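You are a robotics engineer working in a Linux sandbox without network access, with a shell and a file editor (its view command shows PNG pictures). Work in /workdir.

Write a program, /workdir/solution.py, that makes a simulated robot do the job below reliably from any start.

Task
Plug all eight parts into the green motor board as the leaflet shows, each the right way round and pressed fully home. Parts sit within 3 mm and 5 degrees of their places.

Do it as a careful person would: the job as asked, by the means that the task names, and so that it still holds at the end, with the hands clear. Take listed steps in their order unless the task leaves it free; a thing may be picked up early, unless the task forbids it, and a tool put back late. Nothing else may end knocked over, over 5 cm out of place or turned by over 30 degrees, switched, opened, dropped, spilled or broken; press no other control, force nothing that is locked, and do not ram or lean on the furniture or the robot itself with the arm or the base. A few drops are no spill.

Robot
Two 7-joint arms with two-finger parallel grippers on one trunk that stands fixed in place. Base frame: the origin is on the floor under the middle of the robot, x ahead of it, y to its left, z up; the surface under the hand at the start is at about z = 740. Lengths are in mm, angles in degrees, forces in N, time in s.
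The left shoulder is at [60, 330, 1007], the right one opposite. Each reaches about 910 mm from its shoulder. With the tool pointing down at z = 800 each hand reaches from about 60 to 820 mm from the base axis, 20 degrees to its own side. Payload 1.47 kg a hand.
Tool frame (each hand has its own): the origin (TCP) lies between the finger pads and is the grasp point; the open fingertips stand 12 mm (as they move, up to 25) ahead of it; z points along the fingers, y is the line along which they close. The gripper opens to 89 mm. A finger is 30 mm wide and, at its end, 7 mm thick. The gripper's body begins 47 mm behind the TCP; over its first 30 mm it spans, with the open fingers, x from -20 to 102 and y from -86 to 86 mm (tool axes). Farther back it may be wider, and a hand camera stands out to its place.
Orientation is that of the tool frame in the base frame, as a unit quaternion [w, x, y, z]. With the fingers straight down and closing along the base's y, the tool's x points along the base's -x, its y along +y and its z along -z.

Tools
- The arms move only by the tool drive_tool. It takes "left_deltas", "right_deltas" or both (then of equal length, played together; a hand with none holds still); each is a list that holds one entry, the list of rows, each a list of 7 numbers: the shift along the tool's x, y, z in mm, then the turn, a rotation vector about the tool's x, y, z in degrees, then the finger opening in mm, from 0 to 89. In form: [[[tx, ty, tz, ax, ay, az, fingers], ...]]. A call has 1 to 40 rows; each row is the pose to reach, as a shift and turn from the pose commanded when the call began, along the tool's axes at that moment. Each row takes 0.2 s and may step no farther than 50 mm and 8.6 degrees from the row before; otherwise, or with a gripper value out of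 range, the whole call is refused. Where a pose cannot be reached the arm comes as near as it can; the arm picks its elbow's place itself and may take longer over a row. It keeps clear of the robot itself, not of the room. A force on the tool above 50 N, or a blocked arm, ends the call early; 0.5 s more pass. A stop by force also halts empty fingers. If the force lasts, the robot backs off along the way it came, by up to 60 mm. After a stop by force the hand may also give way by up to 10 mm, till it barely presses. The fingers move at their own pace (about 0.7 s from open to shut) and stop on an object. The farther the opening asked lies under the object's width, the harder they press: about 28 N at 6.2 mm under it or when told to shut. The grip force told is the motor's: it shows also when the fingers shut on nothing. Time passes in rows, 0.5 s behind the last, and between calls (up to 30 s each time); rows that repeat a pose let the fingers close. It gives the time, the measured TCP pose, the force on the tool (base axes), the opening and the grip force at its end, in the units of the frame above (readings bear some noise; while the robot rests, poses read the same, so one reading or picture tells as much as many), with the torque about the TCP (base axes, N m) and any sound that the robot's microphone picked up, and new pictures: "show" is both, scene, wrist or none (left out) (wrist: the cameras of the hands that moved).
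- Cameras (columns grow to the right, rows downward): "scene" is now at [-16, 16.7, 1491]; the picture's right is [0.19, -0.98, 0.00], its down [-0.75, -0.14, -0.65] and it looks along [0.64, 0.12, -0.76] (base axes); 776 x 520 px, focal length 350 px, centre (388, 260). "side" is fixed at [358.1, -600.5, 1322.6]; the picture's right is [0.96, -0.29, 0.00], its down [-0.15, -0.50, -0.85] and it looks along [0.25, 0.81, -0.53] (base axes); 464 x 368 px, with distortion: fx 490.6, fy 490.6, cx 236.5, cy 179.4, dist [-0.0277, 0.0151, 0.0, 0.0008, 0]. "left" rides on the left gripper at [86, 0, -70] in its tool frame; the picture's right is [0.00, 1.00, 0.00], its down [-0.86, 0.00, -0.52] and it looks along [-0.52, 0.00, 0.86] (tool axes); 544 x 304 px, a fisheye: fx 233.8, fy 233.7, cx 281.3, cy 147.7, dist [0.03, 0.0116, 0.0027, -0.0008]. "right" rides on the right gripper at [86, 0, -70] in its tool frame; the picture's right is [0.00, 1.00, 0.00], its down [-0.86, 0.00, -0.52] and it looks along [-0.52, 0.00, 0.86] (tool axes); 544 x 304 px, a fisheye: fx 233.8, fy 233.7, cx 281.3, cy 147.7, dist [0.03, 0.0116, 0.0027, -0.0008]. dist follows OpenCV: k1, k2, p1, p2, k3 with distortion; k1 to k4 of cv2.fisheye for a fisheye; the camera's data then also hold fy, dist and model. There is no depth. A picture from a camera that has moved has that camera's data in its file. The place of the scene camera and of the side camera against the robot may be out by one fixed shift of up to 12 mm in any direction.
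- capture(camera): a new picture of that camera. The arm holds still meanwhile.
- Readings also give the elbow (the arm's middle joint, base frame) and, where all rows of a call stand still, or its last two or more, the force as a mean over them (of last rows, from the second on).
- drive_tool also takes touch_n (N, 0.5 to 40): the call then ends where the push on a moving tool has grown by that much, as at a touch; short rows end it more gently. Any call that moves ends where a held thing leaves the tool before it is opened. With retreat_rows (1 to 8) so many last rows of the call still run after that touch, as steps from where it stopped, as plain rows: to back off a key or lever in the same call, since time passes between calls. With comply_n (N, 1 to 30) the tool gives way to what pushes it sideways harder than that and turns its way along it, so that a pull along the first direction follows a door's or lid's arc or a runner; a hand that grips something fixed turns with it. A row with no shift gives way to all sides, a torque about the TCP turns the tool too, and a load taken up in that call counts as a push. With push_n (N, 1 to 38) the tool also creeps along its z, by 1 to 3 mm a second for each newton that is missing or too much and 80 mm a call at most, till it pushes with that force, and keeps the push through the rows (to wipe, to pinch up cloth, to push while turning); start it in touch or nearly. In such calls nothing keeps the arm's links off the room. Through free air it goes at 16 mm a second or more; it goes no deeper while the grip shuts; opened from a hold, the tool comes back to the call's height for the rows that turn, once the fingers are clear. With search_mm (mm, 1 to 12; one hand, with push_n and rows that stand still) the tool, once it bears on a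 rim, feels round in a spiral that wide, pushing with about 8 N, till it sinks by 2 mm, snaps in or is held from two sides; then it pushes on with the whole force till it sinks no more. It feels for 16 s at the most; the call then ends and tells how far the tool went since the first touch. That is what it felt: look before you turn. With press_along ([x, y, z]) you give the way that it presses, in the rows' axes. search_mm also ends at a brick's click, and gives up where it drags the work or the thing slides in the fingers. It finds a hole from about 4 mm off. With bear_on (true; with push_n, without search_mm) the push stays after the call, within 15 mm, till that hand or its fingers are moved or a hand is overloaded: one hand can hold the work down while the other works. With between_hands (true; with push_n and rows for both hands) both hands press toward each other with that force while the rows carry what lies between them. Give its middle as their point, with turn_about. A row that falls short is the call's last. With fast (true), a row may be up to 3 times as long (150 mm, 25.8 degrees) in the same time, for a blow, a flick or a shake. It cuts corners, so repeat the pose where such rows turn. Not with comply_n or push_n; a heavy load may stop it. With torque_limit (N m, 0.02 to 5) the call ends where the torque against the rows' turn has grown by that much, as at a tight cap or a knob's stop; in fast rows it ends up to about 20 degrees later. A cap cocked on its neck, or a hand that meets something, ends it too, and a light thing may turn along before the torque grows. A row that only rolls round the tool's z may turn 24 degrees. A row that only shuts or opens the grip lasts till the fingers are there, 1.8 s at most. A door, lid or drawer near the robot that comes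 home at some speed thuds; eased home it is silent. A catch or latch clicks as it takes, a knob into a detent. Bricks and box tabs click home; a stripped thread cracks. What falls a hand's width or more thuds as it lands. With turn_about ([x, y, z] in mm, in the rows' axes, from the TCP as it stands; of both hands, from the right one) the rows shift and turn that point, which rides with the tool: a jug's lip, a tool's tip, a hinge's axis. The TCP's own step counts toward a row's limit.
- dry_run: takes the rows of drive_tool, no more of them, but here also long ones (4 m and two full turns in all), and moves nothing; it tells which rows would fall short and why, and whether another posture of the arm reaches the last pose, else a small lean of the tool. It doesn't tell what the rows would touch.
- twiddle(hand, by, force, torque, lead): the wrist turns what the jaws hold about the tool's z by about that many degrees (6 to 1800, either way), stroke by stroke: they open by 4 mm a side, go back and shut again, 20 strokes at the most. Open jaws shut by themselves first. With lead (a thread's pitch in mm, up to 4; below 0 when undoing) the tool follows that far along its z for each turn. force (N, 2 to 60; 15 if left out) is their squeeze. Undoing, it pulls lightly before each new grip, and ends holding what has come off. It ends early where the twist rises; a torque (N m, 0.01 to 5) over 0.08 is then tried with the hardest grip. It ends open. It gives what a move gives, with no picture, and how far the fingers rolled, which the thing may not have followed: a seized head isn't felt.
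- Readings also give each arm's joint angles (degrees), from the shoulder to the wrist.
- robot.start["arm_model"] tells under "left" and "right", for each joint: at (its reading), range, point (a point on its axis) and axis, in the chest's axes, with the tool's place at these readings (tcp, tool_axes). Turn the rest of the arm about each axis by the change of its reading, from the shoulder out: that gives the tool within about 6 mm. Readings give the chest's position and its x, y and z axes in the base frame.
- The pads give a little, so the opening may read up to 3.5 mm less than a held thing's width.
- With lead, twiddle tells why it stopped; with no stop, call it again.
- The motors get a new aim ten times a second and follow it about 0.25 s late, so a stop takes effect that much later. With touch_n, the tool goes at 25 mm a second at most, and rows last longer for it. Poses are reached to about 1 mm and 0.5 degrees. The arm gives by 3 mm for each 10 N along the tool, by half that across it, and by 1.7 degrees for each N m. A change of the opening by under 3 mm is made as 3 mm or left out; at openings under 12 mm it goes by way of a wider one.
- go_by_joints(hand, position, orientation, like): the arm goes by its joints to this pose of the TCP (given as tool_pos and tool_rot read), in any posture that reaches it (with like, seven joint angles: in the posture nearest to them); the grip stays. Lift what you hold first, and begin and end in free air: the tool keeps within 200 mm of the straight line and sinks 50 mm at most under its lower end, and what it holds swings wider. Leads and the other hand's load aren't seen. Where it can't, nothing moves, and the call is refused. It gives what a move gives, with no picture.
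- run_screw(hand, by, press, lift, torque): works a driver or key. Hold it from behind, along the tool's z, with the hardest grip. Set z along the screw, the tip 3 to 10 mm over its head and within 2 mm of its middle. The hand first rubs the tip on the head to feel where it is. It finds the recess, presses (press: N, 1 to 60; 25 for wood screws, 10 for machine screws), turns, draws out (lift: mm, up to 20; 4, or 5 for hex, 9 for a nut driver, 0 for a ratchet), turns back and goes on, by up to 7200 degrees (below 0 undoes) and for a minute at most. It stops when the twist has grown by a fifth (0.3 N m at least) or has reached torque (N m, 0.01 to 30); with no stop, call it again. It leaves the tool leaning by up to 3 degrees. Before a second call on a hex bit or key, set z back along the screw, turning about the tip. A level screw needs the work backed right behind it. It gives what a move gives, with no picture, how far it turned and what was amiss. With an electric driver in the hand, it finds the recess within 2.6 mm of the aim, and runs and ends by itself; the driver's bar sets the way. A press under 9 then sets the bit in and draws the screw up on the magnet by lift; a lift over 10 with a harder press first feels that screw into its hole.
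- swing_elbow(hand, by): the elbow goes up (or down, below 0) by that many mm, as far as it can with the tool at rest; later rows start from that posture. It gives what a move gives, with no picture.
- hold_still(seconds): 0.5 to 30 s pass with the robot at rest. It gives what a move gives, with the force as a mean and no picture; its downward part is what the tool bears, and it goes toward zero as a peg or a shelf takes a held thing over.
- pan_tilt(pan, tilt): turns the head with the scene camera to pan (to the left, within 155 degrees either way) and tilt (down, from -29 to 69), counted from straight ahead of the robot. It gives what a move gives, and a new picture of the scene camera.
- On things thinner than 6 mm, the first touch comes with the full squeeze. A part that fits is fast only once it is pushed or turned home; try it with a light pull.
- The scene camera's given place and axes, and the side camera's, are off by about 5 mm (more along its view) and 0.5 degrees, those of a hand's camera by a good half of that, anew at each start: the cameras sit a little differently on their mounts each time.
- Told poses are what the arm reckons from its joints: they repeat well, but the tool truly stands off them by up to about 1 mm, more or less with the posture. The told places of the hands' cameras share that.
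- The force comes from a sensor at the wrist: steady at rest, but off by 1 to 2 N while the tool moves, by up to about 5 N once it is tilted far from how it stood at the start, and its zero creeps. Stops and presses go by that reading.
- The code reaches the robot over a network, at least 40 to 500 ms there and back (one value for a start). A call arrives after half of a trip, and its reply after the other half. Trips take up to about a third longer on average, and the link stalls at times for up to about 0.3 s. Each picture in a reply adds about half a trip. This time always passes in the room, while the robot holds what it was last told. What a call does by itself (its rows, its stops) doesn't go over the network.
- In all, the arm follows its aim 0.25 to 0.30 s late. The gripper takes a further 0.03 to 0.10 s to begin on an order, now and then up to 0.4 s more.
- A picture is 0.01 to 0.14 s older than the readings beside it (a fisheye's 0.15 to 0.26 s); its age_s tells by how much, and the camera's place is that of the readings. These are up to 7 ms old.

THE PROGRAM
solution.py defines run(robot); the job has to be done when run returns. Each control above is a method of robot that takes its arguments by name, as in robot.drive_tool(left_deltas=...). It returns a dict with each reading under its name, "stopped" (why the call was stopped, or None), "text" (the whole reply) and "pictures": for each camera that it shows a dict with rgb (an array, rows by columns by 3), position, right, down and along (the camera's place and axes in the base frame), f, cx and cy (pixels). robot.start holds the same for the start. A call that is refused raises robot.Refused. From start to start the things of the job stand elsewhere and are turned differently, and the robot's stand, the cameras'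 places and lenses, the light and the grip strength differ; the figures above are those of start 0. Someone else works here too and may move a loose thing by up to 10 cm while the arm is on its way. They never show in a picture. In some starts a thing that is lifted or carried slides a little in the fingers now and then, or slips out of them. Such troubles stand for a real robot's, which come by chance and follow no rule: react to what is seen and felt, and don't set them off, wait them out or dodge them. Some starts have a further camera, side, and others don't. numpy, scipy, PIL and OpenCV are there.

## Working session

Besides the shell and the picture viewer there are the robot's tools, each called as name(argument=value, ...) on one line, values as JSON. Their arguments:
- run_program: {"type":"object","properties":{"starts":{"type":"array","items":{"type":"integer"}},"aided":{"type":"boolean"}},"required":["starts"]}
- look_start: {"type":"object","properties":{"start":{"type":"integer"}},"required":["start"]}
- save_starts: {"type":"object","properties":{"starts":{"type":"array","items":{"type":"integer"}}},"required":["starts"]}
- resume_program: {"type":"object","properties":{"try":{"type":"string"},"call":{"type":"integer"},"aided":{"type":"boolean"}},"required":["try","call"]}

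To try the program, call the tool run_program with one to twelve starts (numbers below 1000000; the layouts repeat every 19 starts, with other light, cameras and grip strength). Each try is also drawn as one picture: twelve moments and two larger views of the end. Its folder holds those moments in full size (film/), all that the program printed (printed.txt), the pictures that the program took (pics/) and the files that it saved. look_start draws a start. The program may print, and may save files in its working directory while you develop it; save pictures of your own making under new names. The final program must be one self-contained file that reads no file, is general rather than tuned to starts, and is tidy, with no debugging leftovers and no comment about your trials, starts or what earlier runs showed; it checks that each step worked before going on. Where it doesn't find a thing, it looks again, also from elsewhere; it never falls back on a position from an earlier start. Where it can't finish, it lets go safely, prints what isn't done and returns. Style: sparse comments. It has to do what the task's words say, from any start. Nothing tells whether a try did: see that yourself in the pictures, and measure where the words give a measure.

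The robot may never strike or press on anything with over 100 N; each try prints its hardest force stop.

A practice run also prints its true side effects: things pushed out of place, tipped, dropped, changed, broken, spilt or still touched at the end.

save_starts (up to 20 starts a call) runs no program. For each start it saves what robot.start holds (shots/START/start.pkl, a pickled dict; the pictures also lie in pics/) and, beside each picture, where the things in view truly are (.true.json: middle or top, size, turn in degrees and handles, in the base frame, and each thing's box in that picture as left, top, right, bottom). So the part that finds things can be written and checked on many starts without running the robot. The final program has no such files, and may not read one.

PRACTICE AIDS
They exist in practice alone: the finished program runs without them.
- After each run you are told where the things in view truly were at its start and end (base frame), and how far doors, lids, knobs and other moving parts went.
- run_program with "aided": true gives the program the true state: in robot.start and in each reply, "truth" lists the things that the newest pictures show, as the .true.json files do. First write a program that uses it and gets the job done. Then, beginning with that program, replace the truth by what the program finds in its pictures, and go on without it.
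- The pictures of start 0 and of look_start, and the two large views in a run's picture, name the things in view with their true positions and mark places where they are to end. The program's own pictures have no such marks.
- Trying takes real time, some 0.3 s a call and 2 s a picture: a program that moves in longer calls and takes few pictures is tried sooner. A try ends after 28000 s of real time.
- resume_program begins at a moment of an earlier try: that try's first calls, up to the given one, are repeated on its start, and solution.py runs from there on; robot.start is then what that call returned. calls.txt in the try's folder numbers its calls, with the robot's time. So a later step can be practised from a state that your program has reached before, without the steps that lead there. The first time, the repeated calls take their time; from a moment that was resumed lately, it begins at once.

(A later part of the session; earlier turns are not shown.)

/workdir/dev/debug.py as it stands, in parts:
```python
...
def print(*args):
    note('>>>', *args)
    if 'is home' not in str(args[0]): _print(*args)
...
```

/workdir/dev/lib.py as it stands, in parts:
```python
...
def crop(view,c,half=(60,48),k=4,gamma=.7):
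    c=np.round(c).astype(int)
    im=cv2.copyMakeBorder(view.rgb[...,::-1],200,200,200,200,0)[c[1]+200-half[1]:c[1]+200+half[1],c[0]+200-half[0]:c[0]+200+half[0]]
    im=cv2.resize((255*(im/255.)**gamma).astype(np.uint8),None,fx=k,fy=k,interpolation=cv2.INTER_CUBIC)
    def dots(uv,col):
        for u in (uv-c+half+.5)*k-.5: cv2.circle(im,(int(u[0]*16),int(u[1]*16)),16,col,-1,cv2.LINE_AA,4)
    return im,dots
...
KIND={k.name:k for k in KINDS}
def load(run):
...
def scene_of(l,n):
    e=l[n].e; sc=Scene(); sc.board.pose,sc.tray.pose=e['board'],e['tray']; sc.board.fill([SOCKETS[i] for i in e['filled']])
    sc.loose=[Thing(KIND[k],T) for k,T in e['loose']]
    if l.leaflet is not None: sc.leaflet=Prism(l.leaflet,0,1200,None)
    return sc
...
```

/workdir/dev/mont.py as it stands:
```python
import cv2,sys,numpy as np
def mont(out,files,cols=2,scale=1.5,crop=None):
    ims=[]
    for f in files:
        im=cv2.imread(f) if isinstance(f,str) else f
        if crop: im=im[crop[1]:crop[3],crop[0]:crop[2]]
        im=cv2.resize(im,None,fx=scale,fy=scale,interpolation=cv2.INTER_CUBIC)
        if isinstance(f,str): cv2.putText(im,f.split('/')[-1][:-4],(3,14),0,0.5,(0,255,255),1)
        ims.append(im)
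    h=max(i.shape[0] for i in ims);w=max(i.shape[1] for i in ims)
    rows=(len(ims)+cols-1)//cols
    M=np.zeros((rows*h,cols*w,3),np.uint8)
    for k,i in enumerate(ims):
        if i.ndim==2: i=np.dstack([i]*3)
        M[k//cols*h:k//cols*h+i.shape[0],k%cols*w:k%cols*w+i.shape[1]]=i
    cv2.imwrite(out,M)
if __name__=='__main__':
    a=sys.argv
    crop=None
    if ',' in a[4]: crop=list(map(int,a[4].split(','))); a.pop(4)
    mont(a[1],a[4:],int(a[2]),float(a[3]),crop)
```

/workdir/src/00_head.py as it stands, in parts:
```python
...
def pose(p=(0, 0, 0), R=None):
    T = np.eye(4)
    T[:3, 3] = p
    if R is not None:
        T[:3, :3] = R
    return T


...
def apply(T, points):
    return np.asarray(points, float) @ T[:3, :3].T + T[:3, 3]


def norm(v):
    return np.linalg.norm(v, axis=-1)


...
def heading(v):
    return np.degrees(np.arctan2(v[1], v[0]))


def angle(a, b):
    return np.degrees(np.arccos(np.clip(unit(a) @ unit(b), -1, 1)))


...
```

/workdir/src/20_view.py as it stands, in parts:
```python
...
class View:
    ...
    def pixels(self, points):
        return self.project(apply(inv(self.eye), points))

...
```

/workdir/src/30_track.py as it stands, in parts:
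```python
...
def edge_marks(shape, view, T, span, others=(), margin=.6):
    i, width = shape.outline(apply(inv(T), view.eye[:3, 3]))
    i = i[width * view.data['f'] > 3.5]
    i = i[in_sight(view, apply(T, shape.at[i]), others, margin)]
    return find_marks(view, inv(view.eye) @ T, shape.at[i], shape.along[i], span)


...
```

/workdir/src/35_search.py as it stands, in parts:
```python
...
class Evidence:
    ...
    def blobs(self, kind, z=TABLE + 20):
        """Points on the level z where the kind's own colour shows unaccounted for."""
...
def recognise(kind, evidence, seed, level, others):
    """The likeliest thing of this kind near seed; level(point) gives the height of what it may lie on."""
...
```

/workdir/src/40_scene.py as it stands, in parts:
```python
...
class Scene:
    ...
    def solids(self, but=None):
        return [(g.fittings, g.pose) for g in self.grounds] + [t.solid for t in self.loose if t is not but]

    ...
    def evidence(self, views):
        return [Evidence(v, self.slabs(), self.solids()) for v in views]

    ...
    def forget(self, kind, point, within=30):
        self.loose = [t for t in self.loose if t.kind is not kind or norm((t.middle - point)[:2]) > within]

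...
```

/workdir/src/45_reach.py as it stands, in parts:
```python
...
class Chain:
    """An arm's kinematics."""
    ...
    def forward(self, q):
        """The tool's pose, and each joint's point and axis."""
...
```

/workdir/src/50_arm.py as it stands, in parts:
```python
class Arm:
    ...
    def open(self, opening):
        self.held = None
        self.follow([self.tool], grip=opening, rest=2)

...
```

View /workdir/runs/020_start1/film.png

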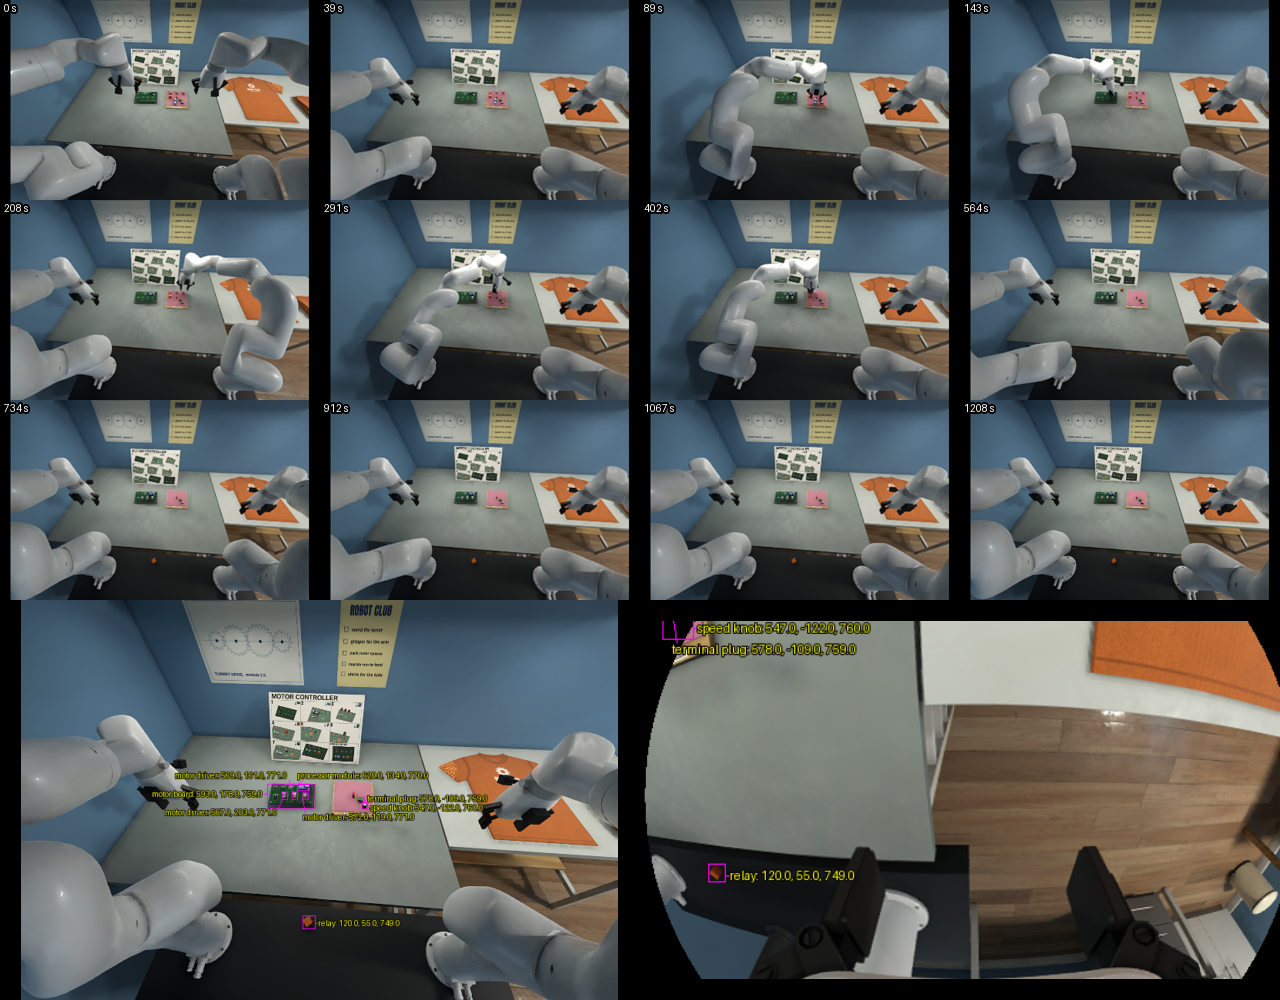

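```bash
cd /workdir && cat > dev/trace.py <<'E'
from lib import *
run=sys.argv[1]; l=load(run); prev={}
for n,e in enumerate(l.log,1):
    for t in e['truth'] or []:
        if any(k in t['name'] for k in sys.argv[2:]):
            c=np.r_[t['centre'],t['yaw'],t['tilt']]; P=prev.setdefault(t['name'],[])
            if not any(norm(c-p)<2.5 for p in P[-3 if 'driver' in t['name'] else -1:]): print('pic',n,'call',e['call'],t['name'],c,'tool',e['tool'][:3,3].round()); P.append(c)
print('leaflet',None if l.leaflet is None else (l.leaflet.min(0),l.leaflet.max(0)))
E
python3 dev/trace.py 020_start1 relay leaflet; grep -E '^(22[6-9]|26[2-9]|27.|34[3-9]) ' runs/020_start1/moves.txt | cut -c1-230
```

```text
pic 1 call 3 relay [600. -25. 767. -90.   0.] tool [390. 200. 806.]
pic 5 call 16 controller leaflet [854. 123. 873. -90.   0.] tool [540. 192. 954.]
pic 55 call 232 relay [608.  67. 755. 148. 180.] tool [608.  76. 823.]
pic 58 call 239 relay [685.  49. 755. 148. 180.] tool [599.  75. 809.]
pic 66 call 274 relay [120.  55. 749.  39.  90.] tool [434. 144. 822.]
pic 90 call 355 controller leaflet [904. 102. 873. -90.   0.] tool [561. -69. 954.]
leaflet (array([ 769.76, -150.3 ]), array([968.31, 180.97]))
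226 l {'pace': 1.5, 'rest': 1} want [-0.  -0.1 -9.  -0.  -0.   0. ] off [-0.3  0.  -0.1 -0.  -0.   0. ] F [ 0.3 -0.4  0.1] q [ 10  50  34  78 -30  60 -41] open 18.0 | 
227 l {'pace': 12} want [ -0.1  -0.2 -37.1  -0.   -0.    0. ] off [ 0.7 -0.  -1.   0.1 -0.1  0. ] F [-0.4 -0.8  0.8] q [  8  48  38  77 -30  65 -41] open 18.0 | 
228 l {'pace': 35} want [-247.4  -13.3    2.1   -0.4    0.3   -3.9] off [155.6  19.1   1.   -0.   -0.2   2.6] F [ 0.  -0.3  0.3] q [ -4  40  38  90 -28  59 -46] open 0.0 | 
229 l {'grip': 24.0, 'rest': 2} want [-0.  0.  0. -0.  0. -0.] off [ 0.1 -0.1 -0.  -0.   0.  -0. ] F [ 0.2 -0.2  0.4] q [ -4  40  38  90 -28  59 -46] open 24.0 | 
262 l {'pace': 1.5, 'rest': 1} want [ 3.2  0.1 -8.4  0.  -0.   0. ] off [-0.1 -0.2 -0.1  0.  -0.   0. ] F [ 0.  -0.2  0.1] q [ 23  56  13  65 -35  64 107] open 22.3 | 
263 l {'pace': 12} want [ 17.4   0.4 -46.4   0.   -0.    0. ] off [-0.  -0.1  0.2  0.  -0.   0. ] F [ 0.1 -0.2 -0.1] q [ 24  52  13  64 -34  69 105] open 22.1 | 
264 l {'pace': 35} want [   4.8 -326.4   -4.9    0.5  -20.6   -0.1] off [ 1.6 -0.4 -0.5 -0.1 -0.1  0.4] F [ 0.  -0.3  0.1] q [  1  -9  18 149   5  40  75] open 22.1 | 
265 r {'pace': 35} want [  66.1 -290.7   36.1   85.9   31.4  -31. ] off [ 1.4  0.7 -0.2 -0.2  0.1 -0.2] F [ 0.6  1.1 -1.8] q [  -8   22   -7  136   77   98 -108] open 60.0 | 
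266 l {'pace': 35} want [-58.6  73.  -59.3  16.4 -94.6 -62.4] off [ 5.3  3.4 -8.2 -6.3  5.9  7.4] F [ 0.  -1.1 -0.4] q [ -5  14  -1 140  81  85  68] open 0.0 | 
267 l {'grip': 28.3, 'rest': 2} want [ 0. -0. -0. -0. -0.  0.] off [-0.3 -0.2 -0.4  0.  -0.1  0.1] F [ 0.  -0.3 -0.1] q [ -5  14  -1 140  81  85  68] open 28.1 | 
268 l {'pace': 12} want [ -0.   0. -50.   0.   0.  -0.] off [ 0.7 -0.4 -0.1 -0.1  0.  -0. ] F [ 0.4 -0.4  0.2] q [ -9  14  -5 139  74  90  68] open 28.1 | 
269 r {'grip': 66.0, 'rest': 2} want [ 0.  0.  0. -0.  0.  0.] off [-0.4 -0.1 -0.2 -0.  -0.2  0.2] F [ 0.4  0.6 -2. ] q [  -8   22   -7  136   77   98 -108] open 66.0 | 
270 r {'pace': 12} want [ -0.  -0. -50.   0.  -0.   0.] off [ 0.  -0.1 -0.7 -0.1  0.2  0. ] F [ 0.3  0.5 -2.3] q [ -13   24  -10  132   71  102 -108] open 66.0 | 
271 r {'pace': 35} want [ -27.3  -68.4 -240.1  -85.7  -31.4   31.2] off [ 0.3 -0.4 -0.3 -0.2  0.3 -0.1] F [-0.6  1.2  0.4] q [-21 -24  -3 145  -2  59 -23] open 66.0 | 
273 l {'pace': 35} want [ 53.1  52.9  51.1 -93.3 -24.6 -99.5] off [-0.3 -0.   0.2  0.1 -0.2  0.2] F [ 0.  -0.3  0.3] q [ 12   4  14 139  -2  37 -75] open 88.8 | 
274 l {'rest': 1, 'show': 'wrist'} want [-0.  0.  0. -0. -0. -0.] off [-0.1  0.   0.  -0.  -0.  -0.2] F [ 0.1 -0.3  0.2] q [ 12   4  14 139  -2  37 -75] open 88.8 | 
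275 l {'pace': 35} want [  21.1    5.6   12.8   -0.3   -0.1 -150. ] off [ 0.2  0.5  0.5  0.3 -0.2 -0.3] F [ 0.1 -0.4  0.3] q [ 22   6   7 139  -1  35  77] open 88.8 | 
276 l {'rest': 1, 'show': 'wrist'} want [-0. -0.  0.  0. -0.  0.] off [-0.4  0.1 -0.2 -0.   0.1  0.3] F [ 0.1 -0.2  0.2] q [ 22   6   7 139  -1  36  77] open 88.8 | 
277 l {'pace': 35} want [  4.1   7.8  -0.3  -0.3  -0.  -49.9] off [ 0.3  0.3  0.5  0.2  0.  -0.3] F [ 0.  -0.3  0.2] q [ 26   8   3 137  -1  35 127] open 88.8 | 
278 l {'rest': 1, 'show': 'wrist'} want [ 0.  0. -0.  0.  0. -0.] off [ 0.1  0.  -0.1 -0.   0.   0.2] F [ 0.  -0.2  0.2] q [ 26   8   3 137  -1  35 127] open 88.8 | 
279 l {'pace': 35} want [ -61.5   -0.3 -145.    -9.3   18.6   51.8] off [-0.8 -0.3 -1.3 -0.2  0.1  0. ] F [-0.2 -0.4 -0.1] q [ 33  -1  11 122 -23  60 100] open 88.8 | 
343 r {'pace': 35} want [ 191.7 -399.6  -12.8   -9.2   18.4   52.2] off [ 0.9 -1.5  2.1 -0.5 -0.   0.2] F [-0.2  0.8  0.1] q [ -9  28  55  96 -44  75 110] open 88.8 | 
344 r {'rest': 1, 'show': 'wrist'} want [ 0.  0.  0. -0. -0. -0.] off [-0.2  0.3 -0.4  0.2  0.1  0. ] F [-0.5  1.1  0. ] q [ -9  28  55  96 -44  75 110] open 88.8 | 
345 r {'pace': 35} want [184.8 394.2  82.5   9.4 -18.5 -52.3] off [-0.1  0.7  1.   0.1 -0.1 -0.1] F [-0.9  0.4  0.1] q [-39 -24  13 144   6  59 -30] open 88.8 | 
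346 l {'pace': 35} want [488.9 173.7 125.9  -0.5  20.    2.4] off [-11.7   8.4 -17.6  -2.5  -0.9   1.2] F [-5.   0.5  2.4] q [ -6  64  18  50 -17  49   4] open 88.8 | 
347 l {} want [ 24.    2.5 -69.4   0.    0.   -0. ] off [-1.6 -0.8 -0.7  0.4  0.2 -0.3] F [ 0.6 -0.1  0.2] q [ -5  59  18  46 -16  57   4] open 88.8 | 
349 l {} want [-28.   -0.4  81.2   0.1  -0.1   0.1] off [ 16.9  18.  -36.1  -3.1   3.6   1.6] F [-5.3  0.8  3.3] q [ 2 63  3 46  0 47 -2] open 87.1 | 
```

```bash
cd /workdir && cat > dev/t4.py <<'E'
from lib import *
import json
st=pickle.load(open('shots/1/start.pkl','rb'))
ch=Chain(st,'left')
for q in ([1,-9,18,149,5,40,75],[-5,14,-1,140,81,85,68]):
    T=ch.forward(np.array(q,float))[0]; print(T)
for s in range(19):
    seen={}
    for f in glob.glob(f'shots/{s}/pics/*.true.json'):
        d=json.load(open(f))
        for t in (d if isinstance(d,list) else d['things']): seen[t['name']]=t
    print(s,[(k[:9],seen[k].get('centre') or seen[k].get('middle'),seen[k].get('yaw')) for k in ('motor board','module board','controller leaflet') if k in seen],[k for k in seen if k not in KIND and k not in ('motor board','module board','controller leaflet')])
E
python3 dev/t4.py; sed -n '/^26[4-7]/p' runs/020_start1/calls.txt | cut -c1-200
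```

```text
[[  0.5    0.87  -0.01 401.1 ]
 [  0.87  -0.5   -0.01 213.33]
 [ -0.01  -0.    -1.   842.47]
 [  0.     0.     0.     1.  ]]
[[ -0.67   0.74   0.   433.21]
 [  0.11   0.1   -0.99 132.12]
 [ -0.73  -0.66  -0.15 899.93]
 [  0.     0.     0.     1.  ]]
0 [('motor boa', [634.0, 141.0, 759.0], -137.0), ('module bo', [595.0, -80.0, 749.0], -90.0)] []
1 [('motor boa', [593.0, 179.0, 759.0], 94.0), ('module bo', [595.0, -80.0, 749.0], -90.0)] []
2 [('motor boa', [587.0, 228.0, 759.0], -132.0), ('module bo', [595.0, -28.0, 749.0], -93.0)] []
3 [('motor boa', [637.0, 213.0, 759.0], -36.0), ('module bo', [645.0, -80.0, 749.0], -90.0)] []
4 [('motor boa', [635.0, 103.0, 759.0], -131.0), ('module bo', [595.0, -130.0, 749.0], -90.0)] []
5 [('motor boa', [677.0, 104.0, 759.0], -145.0), ('module bo', [645.0, -130.0, 749.0], -90.0)] []
6 [('motor boa', [561.0, 269.0, 759.0], 75.0), ('module bo', [585.0, -35.0, 749.0], -87.0)] []
7 [('motor boa', [537.0, 288.0, 759.0], -141.0), ('module bo', [595.0, 20.0, 749.0], -90.0)] []
8 [('motor boa', [598.0, 236.0, 759.0], -33.0), ('module bo', [595.0, -30.0, 749.0], -90.0)] []
9 [('motor boa', [536.0, 130.0, 759.0], 22.0), ('module bo', [595.0, -80.0, 749.0], -90.0)] []
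10 [('motor boa', [722.0, 234.0, 759.0], 15.0), ('module bo', [695.0, -30.0, 749.0], -90.0)] []
11 [('motor boa', [654.0, 178.0, 759.0], -114.0), ('module bo', [695.0, -130.0, 749.0], -90.0)] []
12 [('motor boa', [636.0, 172.0, 759.0], 100.0), ('module bo', [594.0, -82.0, 749.0], -87.0)] []
13 [('motor boa', [603.0, 148.0, 759.0], -19.0), ('module bo', [590.0, -77.0, 749.0], -95.0), ('controlle', [874.0, 187.0, 873.0], -86.0)] []
14 [('motor boa', [613.0, 69.0, 759.0], 115.0), ('module bo', [590.0, -185.0, 749.0], -89.0), ('controlle', [854.0, 55.0, 873.0], -94.0)] []
15 [('motor boa', [554.0, 210.0, 759.0], 101.0), ('module bo', [588.0, -80.0, 749.0], -87.0)] []
16 [('motor boa', [634.0, 175.0, 759.0], -26.0), ('module bo', [595.0, -80.0, 749.0], -90.0)] []
17 [('motor boa', [543.0, 213.0, 759.0], -15.0), ('module bo', [595.0, -80.0, 749.0], -90.0)] []
18 [('motor boa', [696.0, 196.0, 759.0], -55.0), ('module bo', [694.0, -79.0, 749.0], -94.0)] []
264 611.9 s drive_tool
265 615.7 s drive_tool
266 619.6 s drive_tool
267 621.2 s drive_tool
```

```bash
cd /workdir && for s in 1 2 3 4; do echo == $s; grep -E 'misfit|>>>|STOP' runs/020_start$s/notes.txt | grep -v 'is home' | cut -c1-130 | head -60; done
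```

```text
== 1
 49  14 >>> seat processor module False 26.50
 64  15 >>> press processor module True 3.53 -1.49 21.20
 66  15 STOP stopped in row 6 (left hand): the held thing left the tool; the commanded pose is now the measured one
 75  18 misfit processor module [-0.1 -0.1  0.2 -1.   0.2  0.1] 1.15
104  26 >>> seat motor driver True 16.20
116  29 misfit motor driver [-0.2  0.2  0.1  0.9 -0.7  0.5] 0.72
146  36 >>> seat motor driver True 18.90
162  39 misfit motor driver [ 0.1 -0.   0.6 -1.  -1.6  0.4] 0.68
190  46 >>> seat motor driver True 25.00
212  49 misfit motor driver [-0.2  0.2  0.1  0.8  0.8 -0.4] 0.70
228  54 STOP stopped in row 4 (left hand): the held thing left the tool; the commanded pose is now the measured one
228  54 >>> Trying again: the relay slipped out.
243  60 >>> Trying again: the relay has been moved.
266  65 STOP stopped in row 17 (left hand): the held thing left the tool; the commanded pose is now the measured one
266  65 >>> Trying again: the relay slipped out.
282  70 >>> Trying again: the left hand cannot see that place.
301  76 >>> Trying again: the left hand cannot see that place.
320  82 >>> Trying again: the left hand cannot see that place.
339  88 >>> Trying again: the left hand cannot see that place.
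346  89 STOP stopped in row 19 (left hand): the force on the tool passed its limit at 64 N (the readings are from after the stop);
349  89 STOP stopped in row 4 (left hand): the force on the tool passed its limit at 54 N (the readings are from after the stop); 
349  89 >>> Trying again: the left hand was held up.
373  97 >>> Trying again: no relay was found.
395 105 >>> Trying again: no relay was found.
418 113 >>> Trying again: no relay was found.
440 121 >>> Trying again: no relay was found.
464 129 >>> Trying again: no relay was found.
487 137 >>> Trying again: no relay was found.
489 137 >>> Stopped: the relay could not be plugged in.
== 2
 48  14 >>> seat processor module True 20.80
 66  17 misfit processor module [0.2 0.  1.  0.5 1.  0.7] 1.13
130  37 >>> Trying again: the motor driver has shifted in the fingers.
165  44 >>> seat motor driver True 26.90
176  47 misfit motor driver [ 0.  -0.2  0.8 -0.4 -1.8  0.1] 0.78
201  54 >>> seat motor driver True 14.10
211  57 misfit motor driver [ 0.1 -0.   0.3 -1.5 -1.9 -0.4] 0.75
234  65 >>> Trying again: no motor driver was found.
269  73 >>> seat motor driver True 29.10
282  76 misfit motor driver [-0.  -0.1  0.6 -1.7 -2.5 -0.1] 0.70
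307  83 >>> seat relay False 25.60
333  84 >>> press relay True 4.29 -0.02 29.40
344  87 misfit relay [ 0.2 -0.   0.5  0.2  0.  -0.6] 1.35
412 104 >>> seat fuse True 13.70
422 107 misfit fuse [ 0.2 -0.4 -0.2 -4.7  1.9 -1.1] 0.88
435 107 STOP stopped in row 3 (right hand): the arm was blocked; the commanded pose is now the measured one
435 107 >>> press fuse False -0.29 -0.11 2.20
443 110 misfit fuse [-0.2 -0.5 -0.5 -4.1  2.3 -1.3] 0.83
456 110 STOP stopped in row 3 (right hand): the arm was blocked; the commanded pose is now the measured one
456 110 >>> press fuse False -0.68 -0.86 1.60
464 113 misfit fuse [ 0.  -0.2 -0.8  1.8  1.8 -0. ] 0.93
492 120 >>> seat terminal plug False 26.00
508 121 STOP stopped in row 3 (right hand): the force on the tool passed its limit at 50 N (the readings are from after the stop);
508 121 >>> press terminal plug True 2.95 0.32 1.80
516 124 misfit terminal plug [ 0.3  0.2  0.2 -0.1  2.1 -0.2] 0.55
551 133 >>> seat speed knob False 25.80
578 134 >>> press speed knob True 1.29 -0.23 17.80
588 137 misfit speed knob [-0.1 -0.   0.7  0.5  1.4  2.4] 0.98
== 3
 53  17 STOP stopped in row 4 (left hand): the force on the tool passed its limit at 50 N (the readings are from after the stop); 
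 53  17 >>> seat processor module False 0.70
 70  18 >>> press processor module False 0.59 -0.32 45.00
 74  18 STOP stopped in row 6 (left hand): the held thing left the tool; the commanded pose is now the measured one
 83  21 misfit processor module [-2.4  0.7  3.5 -4.5 -0.4  1. ] 0.60
 94  21 >>> press processor module False 1.46 -1.09 45.00
 98  21 STOP stopped in row 6 (left hand): the held thing left the tool; the commanded pose is now the measured one
106  24 misfit processor module [ -0.7   0.    7.  -10.7  -1.4   0.8] 0.27
116  24 STOP stopped in row 4 (left hand): the force on the tool passed its limit at 50 N (the readings are from after the stop); 
116  24 >>> press processor module False 2.85 0.05 -0.10
125  27 misfit processor module [-1.   0.   5.2 -3.   3.   2.2] 0.18
170  39 >>> seat processor module True 17.10
181  42 misfit processor module [-0.  -0.2  1.  -0.2  0.2  0.1] 1.18
236  55 >>> seat motor driver True 28.50
249  58 misfit motor driver [ 0.1 -0.3  0.2 -0.7 -0.6  0.8] 0.80
276  65 >>> seat motor driver True 20.20
287  68 misfit motor driver [ 0.  -0.2 -0.2 -0.2 -0.7  0.2] 0.85
340  80 >>> seat motor driver True 27.50
352  83 misfit motor driver [-0.1 -0.1 -0.  -0.6 -1.7 -0. ] 0.84
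379  90 >>> seat relay True 20.80
393  93 misfit relay [-0.1  0.2  0.3 -0.   0.2 -0.4] 1.34
418 100 >>> seat fuse True 11.00
429 103 misfit fuse [-0.1 -0.3  0.   0.6  1.8 -0.1] 1.12
456 110 >>> seat terminal plug True 21.80
468 113 misfit terminal plug [ 0.1 -0.2  0.3 -0.3 -0.  -0.2] 1.07
505 122 >>> seat speed knob False 23.40
508 123 >>> Trying again: the speed knob has shifted in the fingers.
551 132 >>> seat speed knob False 23.20
556 133 >>> Trying again: the speed knob has shifted in the fingers.
599 142 >>> seat speed knob False 23.00
616 143 >>> press speed knob True 1.18 -0.18 29.10
627 146 misfit speed knob [ 0.   0.2  0.6  1.  -0.7 -1.9] 1.00
== 4
 49  14 >>> seat processor module True 17.80
 64  17 misfit processor module [ 0.1 -0.1  0.4  1.1 -0.   0. ] 1.13
 98  27 >>> Trying again: the motor driver has been moved.
128  34 >>> seat motor driver True 21.70
140  37 misfit motor driver [-0.4 -0.1  1.  -2.1  6.1 -0.7] 0.77
155  37 >>> press motor driver False 0.40 -0.21 47.10
168  40 misfit motor driver [ 0.  -0.3  0.7 -1.9 -4.6  0.2] 0.74
181  40 STOP stopped in row 3 (left hand): the arm was blocked; the commanded pose is now the measured one
181  40 >>> press motor driver False 0.40 0.40 2.00
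189  43 misfit motor driver [ 0.1 -0.2  0.7 -2.1 -4.4 -0. ] 0.73
231  48 STOP stopped in row 3 (left hand): the arm was blocked; the commanded pose is now the measured one
231  48 >>> press motor driver False 0.13 0.12 4.20
240  51 misfit motor driver [ 0.  -0.1  0.8 -1.  -4.3  0.4] 0.73
253  51 STOP stopped in row 3 (left hand): the arm was blocked; the commanded pose is now the measured one
253  51 >>> press motor driver False 0.16 0.15 4.90
263  54 misfit motor driver [-0.  -0.   0.6 -2.  -3.7 -0.5] 0.70
276  54 STOP stopped in row 4 (left hand): the arm was blocked; the commanded pose is now the measured one
276  54 >>> press motor driver False 0.19 0.57 2.70
284  57 misfit motor driver [ 0.1 -0.2  0.4 -1.8 -0.8 -0.4] 0.70
310  64 >>> seat motor driver True 15.40
323  67 misfit motor driver [ 0.1 -0.   0.9 -0.3 -4.5  0.3] 0.64
336  67 STOP stopped in row 3 (left hand): the arm was blocked; the commanded pose is now the measured one
336  67 >>> press motor driver False 0.40 0.50 3.10
344  70 misfit motor driver [-0.3 -0.   0.7 -1.9  4.  -1.2] 0.68
356  70 >>> press motor driver False 0.29 -0.02 45.60
369  73 misfit motor driver [ 0.2 -0.1  0.8 -1.9 -5.4  0.6] 0.67
413  78 STOP stopped in row 3 (left hand): the arm was blocked; the commanded pose is now the measured one
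413  78 >>> press motor driver False 0.39 0.55 3.70
422  81 misfit motor driver [ 0.1  0.   0.8 -0.4 -5.   0.2] 0.72
434  81 >>> press motor driver False 0.20 -0.23 45.30
447  84 misfit motor driver [-0.4 -0.   0.8 -2.5  5.2 -0.6] 0.68
460  84 STOP stopped in row 3 (left hand): the arm was blocked; the commanded pose is now the measured one
460  84 >>> press motor driver False 0.03 0.30 4.70
470  87 misfit motor driver [-0.  -0.1  0.4 -0.7  2.4 -1.1] 0.67
498  94 >>> seat motor driver True 23.40
510  97 misfit motor driver [-0.4  0.   0.7 -0.3  5.  -0.8] 0.75
523  97 STOP stopped in row 3 (left hand): the arm was blocked; the commanded pose is now the measured one
523  97 >>> press motor driver False 0.62 0.43 5.40
534 100 misfit motor driver [-0.3  0.   0.3 -0.6  4.5 -0.4] 0.73
546 100 >>> press motor driver False -0.19 -0.39 45.40
559 103 misfit motor driver [-0.4 -0.   0.6  0.5  5.  -0.6] 0.78
600 108 >>> press motor driver False 0.32 0.02 45.60
613 111 misfit motor driver [ 0.2  0.1  0.7  0.9 -5.4  0.8] 0.67
626 111 STOP stopped in row 3 (left hand): the arm was blocked; the commanded pose is now the measured one
626 111 >>> press motor driver False 0.20 0.27 3.00
634 114 misfit motor driver [ 0.2  0.1  0.5 -1.1 -5.5  0.6] 0.69
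649 114 >>> press motor driver False -0.11 -0.50 47.20
662 117 misfit motor driver [ 0.   0.1  0.8 -0.9 -5.1  0.9] 0.72
703 122 STOP stopped in row 3 (left hand): the arm was blocked; the commanded pose is now the measured one
703 122 >>> press motor driver False 0.05 0.34 3.00
711 125 misfit motor driver [ 0.3 -0.   0.8 -0.  -5.9  0.6] 0.68
723 125 >>> press motor driver False 0.42 -0.22 46.60
736 128 misfit motor driver [-0.3  0.   0.7 -1.   5.  -0.4] 0.75
749 128 STOP stopped in row 3 (left hand): the arm was blocked; the commanded pose is now the measured one
749 128 >>> press motor driver False 0.06 0.49 0.30
757 131 misfit motor driver [-0.3  0.1  0.7 -1.4  4.4 -0.3] 0.73
800 136 >>> press motor driver False 0.23 -0.38 45.00
813 139 misfit motor driver [-0.3  0.1  0.6 -2.1  4.4 -0.8] 0.69
826 139 STOP stopped in row 3 (left hand): the arm was blocked; the commanded pose is now the measured one
826 139 >>> press motor driver False 0.24 0.20 3.30
```

```bash
cd /workdir && awk '$1>=22 && $1<=75' runs/020_start3/notes.txt | cut -c1-150; echo; awk '$1>=476 && $1<=510' runs/020_start2/notes.txt | cut -c1-150
```

```text
 29  10 examine left processor module ([572.3 -50.6 762.2] 0.40 0.76)
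 29  10 plans ((1.41 left insert) (0.66 left set_down) (-inf right insert) (0.66 right set_down))
 35  13 examine left processor module ([572.6 -50.4 760.8] 0.41 0.84)
 35  13 plans ((1.41 left insert) (0.66 left set_down))
 37  14 pick [-0.4  0.6 -0.2 -0.4 -0.9  0.9] 0.77 0.71
 40  14 grasp 23.80 23.90 None [ 0.1 -0.1  1.   0.2  0.1  0.1]
 41  15     true-in-hand [-0.4  0.1 -1.3] tilt 10 1
 41  15 hold [-0.7  1.4] 0.66 146 free [-0.7  0.6  4.3 -0.2 -4.4 -0.3] 0.55 23.90
 42  15 lift [ 0.   0.2 -0.2]
 45  16     true-in-hand [-0.4 -1.3 -0.8] tilt 9 0
 45  16 hold [-0.2 -0.4] 0.55 123 free [-2.3 -0.5 -2.2  0.4 -3.3  0.1] 0.63 23.90
 47  17     true-in-hand [ 0.3 -1.3 -0.8] tilt 8 1
 47  17 hold [-0.2 -0.6] 0.54 120 free [-1.7 -0.5 -1.7  0.4 -2.8  0.1] 0.62 23.90
 49  17 touch [0.1 0.1 1.6]
 50  17   bear 4.00 [586.7 220.9 798.2] [-1.8  0.7  7.1]
 51  17   bear 4.00 [586.6 221.  798.1] [ 1.9 -0.5 10.4]
 52  17   bear 4.00 [586.8 221.  797.5] [-3.3  1.9 19.3]
 53  17 STOP stopped in row 4 (left hand): the force on the tool passed its limit at 50 N (the readings are from after the stop); the commanded pose i
 53  17   bear 4.00 [584.7 224.3 791.1] [-0.1  0.   0.7]
 53  17 >>> seat processor module False 0.70
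 54  18     true-in-hand [ 0.3 -1.9 -2.8] tilt 3 1
 54  18 hold [ 1.5 -1.3] 0.70 180 free [ 2.3 -1.3  0.9  0.   1.   0.2] 0.73 23.90
 54  18 foot [-3.3  2.2 -3.8]
 61  18   bear 4.00 [589.3 219.6 794.9] [-1.   1.   6.7]
 62  18   bear 4.00 [589.2 219.6 794.9] [ 0.8  0.3 10.9]
 63  18   bear 4.00 [589.3 219.7 794.6] [-1.1  1.3 18. ]
 64  18   bear 4.00 [589.3 219.9 794.9] [-3.4  1.8 26.8]
 65  18   bear 4.00 [589.1 219.7 794.8] [ 0.7  0.5 29.5]
 66  18   bear 4.00 [589.  219.5 794.7] [-3.  2. 37.]
 67  18   bear 4.00 [589.1 219.9 794.7] [-1.   1.3 42.8]
 68  18   bear 3.84 [588.9 219.6 794.6] [-1.5  0.8 48.1]
 69  18   bear -2.52 [588.9 219.6 794.6] [ 0.3  0.2 44.4]
 70  18   bear 1.92 [588.8 219.6 794.6] [ 1.9 -1.3 45. ]
 70  18 >>> press processor module False 0.59 -0.32 45.00
 71  18   bear -8.00 [589.  219.8 794.7] [ 2.  -1.2 34.5]
 72  18   bear -8.00 [589.3 220.  794.8] [ 2.4 -0.2 22.1]
 73  18   bear -8.00 [589.2 220.3 794.8] [ 3.5 -0.9  9.8]
 74  18 STOP stopped in row 6 (left hand): the held thing left the tool; the commanded pose is now the measured one
 74  18   bear -8.00 [589.4 221.3 795.4] [-0.3 -0.1  1.4]

476 117 grasp 21.80 22.00 None [0.2 0.3 0.5 0.1 0.2 0.1]
477 118     true-in-hand [-0.9  0.6 -2.1] tilt 0 0
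477 118 hold [-0.7 -0.6] 0.76 66 free [-0.7 -0.5  0.6  0.   0.1 -0. ] 0.75 22.00
478 118 lift [-0.3 -0.2 -0.3]
481 119     true-in-hand [ 0.1  0.9 -1.5] tilt 0 0
481 119 hold [-0.1  0.3] 0.64 72 free [-0.8  0.4 -0.7  0.1 -1.2  0. ] 0.67 22.00
483 120     true-in-hand [-0.2  0.7 -1.6] tilt 0 0
483 120 hold [-0.2  0.4] 0.54 60 free [ 7.7 -0.5  8.5  0.1  4.6  0. ] 0.66 22.00
485 120 touch [-0.2  0.3  0.8]
486 120   bear 4.00 [561.5 162.7 799.6] [0.7 1.3 3.7]
487 120   bear 4.00 [561.4 162.6 798.6] [-1.  -0.6  7.8]
488 120   bear 4.00 [561.2 162.5 798.3] [ 0.6 -0.5 11.4]
489 120   bear 4.00 [561.2 162.4 797.9] [ 0.3 -0.1 15.4]
490 120   bear 4.00 [561.2 162.4 797.3] [-1.7 -0.8 19.3]
491 120   bear 4.00 [560.8 162.2 796.7] [ 0.7  0.8 20.7]
492 120   bear 4.00 [560.7 162.2 796.1] [-0.2 -0.7 25.4]
492 120 >>> seat terminal plug False 26.00
493 120   bear -8.00 [560.9 162.4 796.1] [ 1.   0.7 16.6]
494 120   bear -8.00 [561.2 162.6 796.1] [0.6 1.2 8.7]
495 120   bear -8.00 [561.4 163.  796.1] [0.7 0.9 0.9]
496 121     true-in-hand [-0.1  1.8 -0.9] tilt 1 0
496 121 hold [-0.1  1. ] 0.83 74 free [-0.2  1.  -0.1  0.  -0.3  0.1] 0.71 22.00
496 121 foot [-0.2  0.3 -3.1]
502 121   bear 4.00 [561.1 163.  807.3] [0.1 0.6 5. ]
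503 121   bear 4.00 [561.1 163.  807.2] [-2.  -1.4 10.2]
504 121   bear 4.00 [560.9 162.8 807.2] [-0.7 -0.2 13.2]
505 121   bear 4.00 [560.6 162.8 807.1] [-1.1 -1.1 17.8]
506 121   bear 4.00 [560.  162.7 807.3] [-0.1 -0.4 21.6]
507 121   bear 4.00 [559.8 162.5 807.2] [-0.4 -0.1 25.4]
508 121 STOP stopped in row 3 (right hand): the force on the tool passed its limit at 50 N (the readings are from after the stop); the commanded pose 
508 121 SOUND heard: snap
508 121   bear 4.00 [559.9 162.1 804.7] [-0.3 -0.4  1.7]
508 121 >>> press terminal plug True 2.95 0.32 1.80
```

```bash
cd /workdir && awk '$1>=485 && $1<=556' runs/020_start3/notes.txt | cut -c1-150; echo; awk '$1>=66 && $1<=140' runs/020_start2/notes.txt | cut -c1-150;  awk '$1>=211 && $1<=250' runs/020_start2/notes.txt | cut -c1-150; python3 dev/trace.py 020_start2 driver
```

```text
486 120     true-in-hand [0.2 0.1 0.1] tilt 0 0
486 120 hold [0.1 0. ] 0.71 88 free [-0.9 -0.  -0.9  0.   4.6 -0. ] 0.86 17.90
488 120 touch [-0.2  0.1 -7.8]
490 121     true-in-hand [-3.5  0.3  3.1] tilt 0 0
490 121 hold [-0.1  0.4] 0.55 59 free [-4.7 -0.2 -4.3 -0.   6.9 -0.1] 0.77 17.90
492 121 touch [0.  0.6 4.9]
494 122     true-in-hand [ 0.7 -0.3 -1.1] tilt 0 0
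494 122 hold [ 0.3 -0.5] 0.60 75 free [-0.6 -0.5 -0.5 -0.   8.2 -0.1] 0.63 17.90
496 122 touch [-0.3  0.   0.5]
497 122   bear 4.00 [627.8 190.  806.2] [-1.6  1.   6.7]
498 122   bear 4.00 [626.8 190.5 799.4] [ 3.7 -1.1 -0.1]
499 122   bear 4.00 [626.9 190.  796.9] [-0.1  0.8  4.9]
500 122   bear 4.00 [626.9 190.  796.9] [-0.2  0.4  9.1]
501 122   bear 4.00 [626.7 190.1 796.7] [-0.2  0.  14. ]
502 122   bear 4.00 [626.7 190.1 796.5] [-1.7  1.2 20.3]
503 122   bear 4.00 [626.8 190.4 796. ] [-0.2  0.3 24. ]
504 122   bear 2.40 [626.6 190.  794.1] [ 0.8  0.4 24. ]
505 122   bear 2.40 [626.4 190.1 791.5] [ 0.9 -0.3 23.9]
505 122 >>> seat speed knob False 23.40
506 122   bear -8.00 [626.5 190.1 791.6] [ 3.  -1.  13.1]
507 122   bear -8.00 [626.8 190.1 791.8] [ 3.  -1.3  2.1]
508 123     true-in-hand [ 0.8 -0.8 -6.1] tilt 1 1
508 123 hold [ 5.5 -0.6] 0.60 74 free [ 4.8 -0.6 -0.5  0.   3.  -0. ] 0.66 17.90
508 123 >>> Trying again: the speed knob has shifted in the fingers.
521 126 examine left speed knob ([421.3 119.8 748.3] 0.19 0.80)
521 126 plans ((1.80 left insert) (1.01 left set_down) (0.89 right insert) (1.01 right set_down))
523 127 pick [ 0.3  0.1 -0.  -0.1 -0.1  2.7] 0.95 0.83
526 127 grasp 18.00 17.90 None [-0.3  0.2  0.1 -0.1 -0.2  0. ]
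527 128     true-in-hand [-0.6  0.3 -0.6] tilt 0 0
527 128 hold [-0.3  0. ] 0.81 100 free [-0.3  0.   1.1 -0.   3.1  0. ] 0.87 17.90
528 128 lift [0.  0.1 0.1]
531 129     true-in-hand [0.2 0.1 0.2] tilt 0 0
531 129 hold [ 0. -0.] 0.66 82 free [-1.5 -0.1 -1.4  0.   4.5  0. ] 0.81 17.90
533 130     true-in-hand [-0.   0.5  0.4] tilt 0 0
533 130 hold [0. 0.] 0.65 80 free [-1.   0.  -1.  -0.   4.4 -0. ] 0.77 17.90
535 130 touch [-0.1 -0.3 -7.8]
537 131     true-in-hand [-3.7  0.3  3.7] tilt 0 0
537 131 hold [-0.5  0.3] 0.55 59 free [-4.2 -0.1 -3.7  0.   5.5  0. ] 0.81 17.90
539 131 touch [0.5 0.2 5. ]
541 132     true-in-hand [ 0.1 -0.3 -1.2] tilt 0 0
541 132 hold [ 0.6 -0.4] 0.60 75 free [ 0.  -0.4 -0.3  0.   5.6 -0. ] 0.70 17.90
543 132 touch [-0.1  0.   0.1]
544 132   bear 4.00 [626.1 190.5 803.4] [ 2.6 -1.   0.7]
545 132   bear 4.00 [626.  190.4 799.2] [ 2.4 -1.   1.3]
546 132   bear 4.00 [625.9 190.3 797.4] [ 0.5 -0.2  5.6]
547 132   bear 4.00 [626.  190.2 797.3] [-1.   0.8 11.6]
548 132   bear 4.00 [625.9 190.1 797.3] [-0.3  0.5 16.6]
549 132   bear 4.00 [625.9 190.1 797.1] [-1.8  1.3 22.6]
550 132   bear 4.00 [625.9 190.5 795.1] [ 0.9  0.4 22.9]
551 132   bear 3.72 [625.6 190.6 791.6] [ 0.7 -0.8 23.8]
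551 132 >>> seat speed knob False 23.20
552 132   bear -8.00 [625.7 190.7 791.7] [ 3.9 -0.5 12.3]
553 132   bear -8.00 [625.9 190.7 791.8] [ 1.4 -1.2  3.6]
554 132   bear -3.12 [626.2 190.6 792.1] [ 1.5 -0.6 -0.6]
555 132   bear 1.92 [626.3 190.7 791.9] [-0.2 -0.3  0.1]
556 133     true-in-hand [ 0.4 -0.7 -6.3] tilt 1 0
556 133 hold [ 5.2 -0.7] 0.39 42 free [ 2.4 -0.7  3.4  0.  23.4  0. ] 0.41 17.90
556 133 >>> Trying again: the speed knob has shifted in the fingers.

 66  17 misfit processor module [0.2 0.  1.  0.5 1.  0.7] 1.13
 66  17 >>> 1: the processor module is home.
 75  21 examine right motor driver ([648.3 -84.5 764.7] 0.10 0.72)
 75  21 plans ((1.03 left insert) (1.04 left set_down) (-inf right insert) (1.05 right set_down))
 77  22 pick [ 0.5  0.   0.8 -0.1 -0.1  0.4] 0.83 0.43
 81  22 grasp 12.90 13.30 None [-0.3  0.8  0.3 -0.2 -0.3 -0.1]
 82  23     true-in-hand [ 0.1  0.4 -0.8] tilt 0 0
 82  23 hold [-0.8  0.1] 0.60 77 free [-1.1  0.1  2.8  0.  -2.2  0. ] 0.73 13.30
 83  23 lift [-0.8  0.7 -0.6]
 91  23 jump right [ 370. -470.  940.] [-131.   55.  121.  141.  -45.   80.   16.]
 98  26 examine left motor driver None
100  26 jump left [370. 470. 940.] [-134.   50.  122.  141.  -42.   76.   12.]
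109  30 examine right motor driver ([638.5 -44.1 764.6] 0.20 0.77)
109  30 plans ((1.81 left insert) (1.05 left set_down) (-inf right insert) (1.05 right set_down))
110  30 jump right [ 370. -470.  940.] [-132.   53.  121.  141.  -44.   78.   14.]
117  33 examine left motor driver ([638.8 -45.3 765.3] 0.43 0.75)
117  33 plans ((1.81 left insert) (1.05 left set_down))
119  34 pick [ 0.  -0.2 -0.1 -0.2 -0.7  1.4] 0.84 0.52
122  34 grasp 12.90 13.30 None [ 0.  -0.1  0.8 -0.   0.2 -0. ]
123  35     true-in-hand [-0.3 -0.1 -1.2] tilt 0 1
123  35 hold [-1.1 -0.1] 0.59 64 free [-1.2  0.1  4.  -0.  -0.4 -0. ] 0.66 13.30
124  35 lift [0.  0.1 0.1]
128  36     true-in-hand [ 0.6  0.8 -0.2] tilt 1 0
128  36 hold [-1.1 -0. ] 0.81 88 free [-0.5 -0.   0.5  0.1 -0.   0. ] 0.76 13.30
130  37     true-in-hand [0.1 0.7 0.1] tilt 1 1
130  37 hold [-0.2 -0.2] 0.44 48 free [-8.6  0.6 -7.4  0.  -1.9  0. ] 0.70 13.30
130  37 >>> Trying again: the motor driver has shifted in the fingers.
211  57 misfit motor driver [ 0.1 -0.   0.3 -1.5 -1.9 -0.4] 0.75
211  57 >>> 3: the motor driver is home.
226  62 jump left [370. 470. 940.] [-53. -26.  27. 144.  13.  61. -36.]
234  65 >>> Trying again: no motor driver was found.
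247  69 examine left motor driver ([420.9 -80.2 753.2] 0.13 0.56)
247  69 plans ((2.02 left insert) (1.13 left set_down) (0.86 right insert) (1.17 right set_down))
249  70 pick [ 0.6 -0.   0.4  0.2 -0.1 -0.4] 0.89 0.50
pic 1 call 3 motor driver [656.  24. 763. -93.   0.] tool [390. 200. 806.]
pic 1 call 3 motor driver [639. -44. 763.  -7.   0.] tool [390. 200. 806.]
pic 1 call 3 motor driver [650. -85. 763. -93.   0.] tool [390. 200. 806.]
pic 24 call 94 motor driver [422. -80. 751. -60.   0.] tool [410. -85. 808.]
pic 25 call 96 motor driver [656.  24. 763. -93.   0.] tool [401. -59. 814.]
pic 25 call 96 motor driver [639. -44. 763.  -7.   0.] tool [401. -59. 814.]
pic 36 call 128 motor driver [ 645.  255.  810. -132.    1.] tool [644. 255. 836.]
pic 36 call 128 motor driver [422. -80. 751. -60.   0.] tool [644. 255. 836.]
pic 37 call 130 motor driver [656.  24. 763. -93.   0.] tool [643. 255. 813.]
pic 37 call 130 motor driver [ 645.  254.  787. -132.    1.] tool [643. 255. 813.]
pic 38 call 139 motor driver [420. 118. 751. 150.   0.] tool [412. 112. 823.]
pic 38 call 139 motor driver [422. -80. 751. -60.   0.] tool [412. 112. 823.]
pic 39 call 141 motor driver [656.  24. 763. -93.   0.] tool [423. 131. 810.]
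pic 43 call 154 motor driver [ 647.  254.  810. -133.    1.] tool [645. 255. 835.]
pic 44 call 156 motor driver [ 646.  253.  787. -133.    0.] tool [644. 254. 812.]
pic 44 call 156 motor driver [422. -80. 751. -60.   0.] tool [644. 254. 812.]
pic 45 call 172 motor driver [656.  24. 763. -93.   0.] tool [640. 244. 827.]
pic 45 call 172 motor driver [ 645.  254.  771. -132.    1.] tool [640. 244. 827.]
pic 53 call 193 motor driver [ 617.  223.  809. -132.    0.] tool [613. 226. 837.]
pic 53 call 193 motor driver [422. -80. 751. -60.   0.] tool [613. 226. 837.]
pic 54 call 195 motor driver [ 617.  223.  787. -132.    1.] tool [614. 226. 815.]
pic 54 call 195 motor driver [ 645.  254.  771. -132.    1.] tool [614. 226. 815.]
pic 55 call 207 motor driver [ 617.  223.  771. -132.    0.] tool [615. 234. 826.]
pic 55 call 207 motor driver [422. -80. 751. -60.   0.] tool [615. 234. 826.]
pic 72 call 257 motor driver [ 590.  191.  810. -133.    1.] tool [589. 191. 836.]
pic 73 call 259 motor driver [ 645.  254.  771. -132.    1.] tool [588. 193. 813.]
pic 73 call 259 motor driver [ 589.  192.  787. -132.    0.] tool [588. 193. 813.]
pic 74 call 278 motor driver [ 617.  223.  771. -132.    0.] tool [588. 203. 828.]
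pic 74 call 278 motor driver [ 589.  192.  771. -133.    1.] tool [588. 203. 828.]
pic 75 call 280 motor driver [ 645.  254.  771. -132.    1.] tool [559. 201. 820.]
leaflet (array([730.83, -83.  ]), array([999.7 , 301.99]))
```

```bash
cd /workdir && awk '$1>=64 && $1<=112' runs/020_start4/notes.txt | cut -c1-150; cat > dev/t4.py <<'E'
from lib import *
ims=[]
for run,ns,name,pt in (('020_start3',(11,12,13),'processor module',(572,-50,762)),('020_start2',(24,25,26),'motor driver',(422,-80,751))):
    l=load(run); vs=[l[n] for n in ns]; sc=scene_of(l,ns[-1]); kind=KIND[name]; pt=np.array(pt,float)
    print([t for t in vs[0].truth if t['name']==name and norm(t['centre']-pt)<30])
    sc.forget(kind,pt); ev=sc.evidence(vs)
    seeds=[b for e in ev for b in e.blobs(kind) if norm(b-pt)<50]; print('seeds',seeds)
    th=recognise(kind,ev,seeds[0] if seeds else pt,sc.level,sc.solids()); print(th and (th.middle,th.trust,angle(th.pose[:3,2],Z),heading(th.pose[:,0])))
    row=[]
    for v in vs:
        im,dots=crop(v,v.pixels(pt),(56,46),3)
        if th:
            m=edge_marks(kind.shape,v,th.pose,1.5); dots(v.pixels(apply(th.pose,m[0])),(0,0,255))
        row.append(im)
    ims.append(np.hstack(row))
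cv2.imwrite('v/a.png',np.vstack(ims))
E
python3 dev/t4.py
```

```text
 64  17 misfit processor module [ 0.1 -0.1  0.4  1.1 -0.   0. ] 1.13
 64  17 >>> 1: the processor module is home.
 73  21 examine right motor driver ([ 639.4 -187.7  765.4] 0.15 0.80)
 73  21 plans ((0.11 left insert) (0.41 left set_down) (0.14 right insert) (0.57 right set_down))
 75  22 pick [-0.3  0.5  0.3  0.  -0.1 -0.5] 0.81 0.63
 79  22 grasp 12.90 12.90 None [-0.8  0.1  1.1  0.   0.1  0.2]
 80  23     true-in-hand [ 0.5  0.2 -0.7] tilt 0 0
 80  23 hold [-0.2 -0. ] 0.83 89 free [-0.4 -0.1  2.1  0.  -0.8  0. ] 0.75 12.90
 81  23 lift [ 0.3  0.1 -0.1]
 89  23 jump right [ 370. -470.  940.] [-136.   48.  122.  141.  -41.   74.   11.]
 96  26 examine left motor driver ([ 420.7 -119.6  752.4] 0.18 0.31)
 96  26 plans ((1.27 left insert) (0.57 left set_down) (0.19 right insert) (0.57 right set_down))
 98  27 pick [ 0.7 -0.1  0.3  0.   0.1 -1.9] 0.76 -0.22
 98  27 >>> Trying again: the motor driver has been moved.
106  30 examine left motor driver ([ 420.9 -119.6  753.1] 0.22 0.27)
106  30 plans ((1.20 left insert) (0.57 left set_down) (0.19 right insert) (0.57 right set_down))
108  31 pick [-0.3  0.1 -0.4 -0.4  0.4 -0.6] 0.79 0.39
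112  31 grasp 29.90 30.00 None [-0.6  0.   0.3  0.1 -0.1 -0.4]
[{'name': 'processor module', 'centre': [572.0, -56.0, 761.0], 'size': [49.0, 24.0, 21.0], 'yaw': -91.0, 'tilt': 8, 'foot_top_z': [749.0, 773.0]}]
seeds [array([569.61, -64.24, 760.  ]), array([573.51, -56.05, 760.  ]), array([577.86, -57.16, 760.  ])]
(array([572.5 , -50.42, 760.88]), np.float64(0.8308908894253401), np.float64(0.4386241731257216), np.float64(-88.80658600701825))
[{'name': 'motor driver', 'centre': [422.0, -80.0, 751.0], 'size': [20.0, 30.0, 23.0], 'yaw': -60.0, 'tilt': 0, 'foot_top_z': [740.0, 763.0]}]
seeds [array([432.3 , -75.46, 760.  ]), array([426.9 , -83.98, 760.  ]), array([408.77, -90.45, 760.  ])]
None
```

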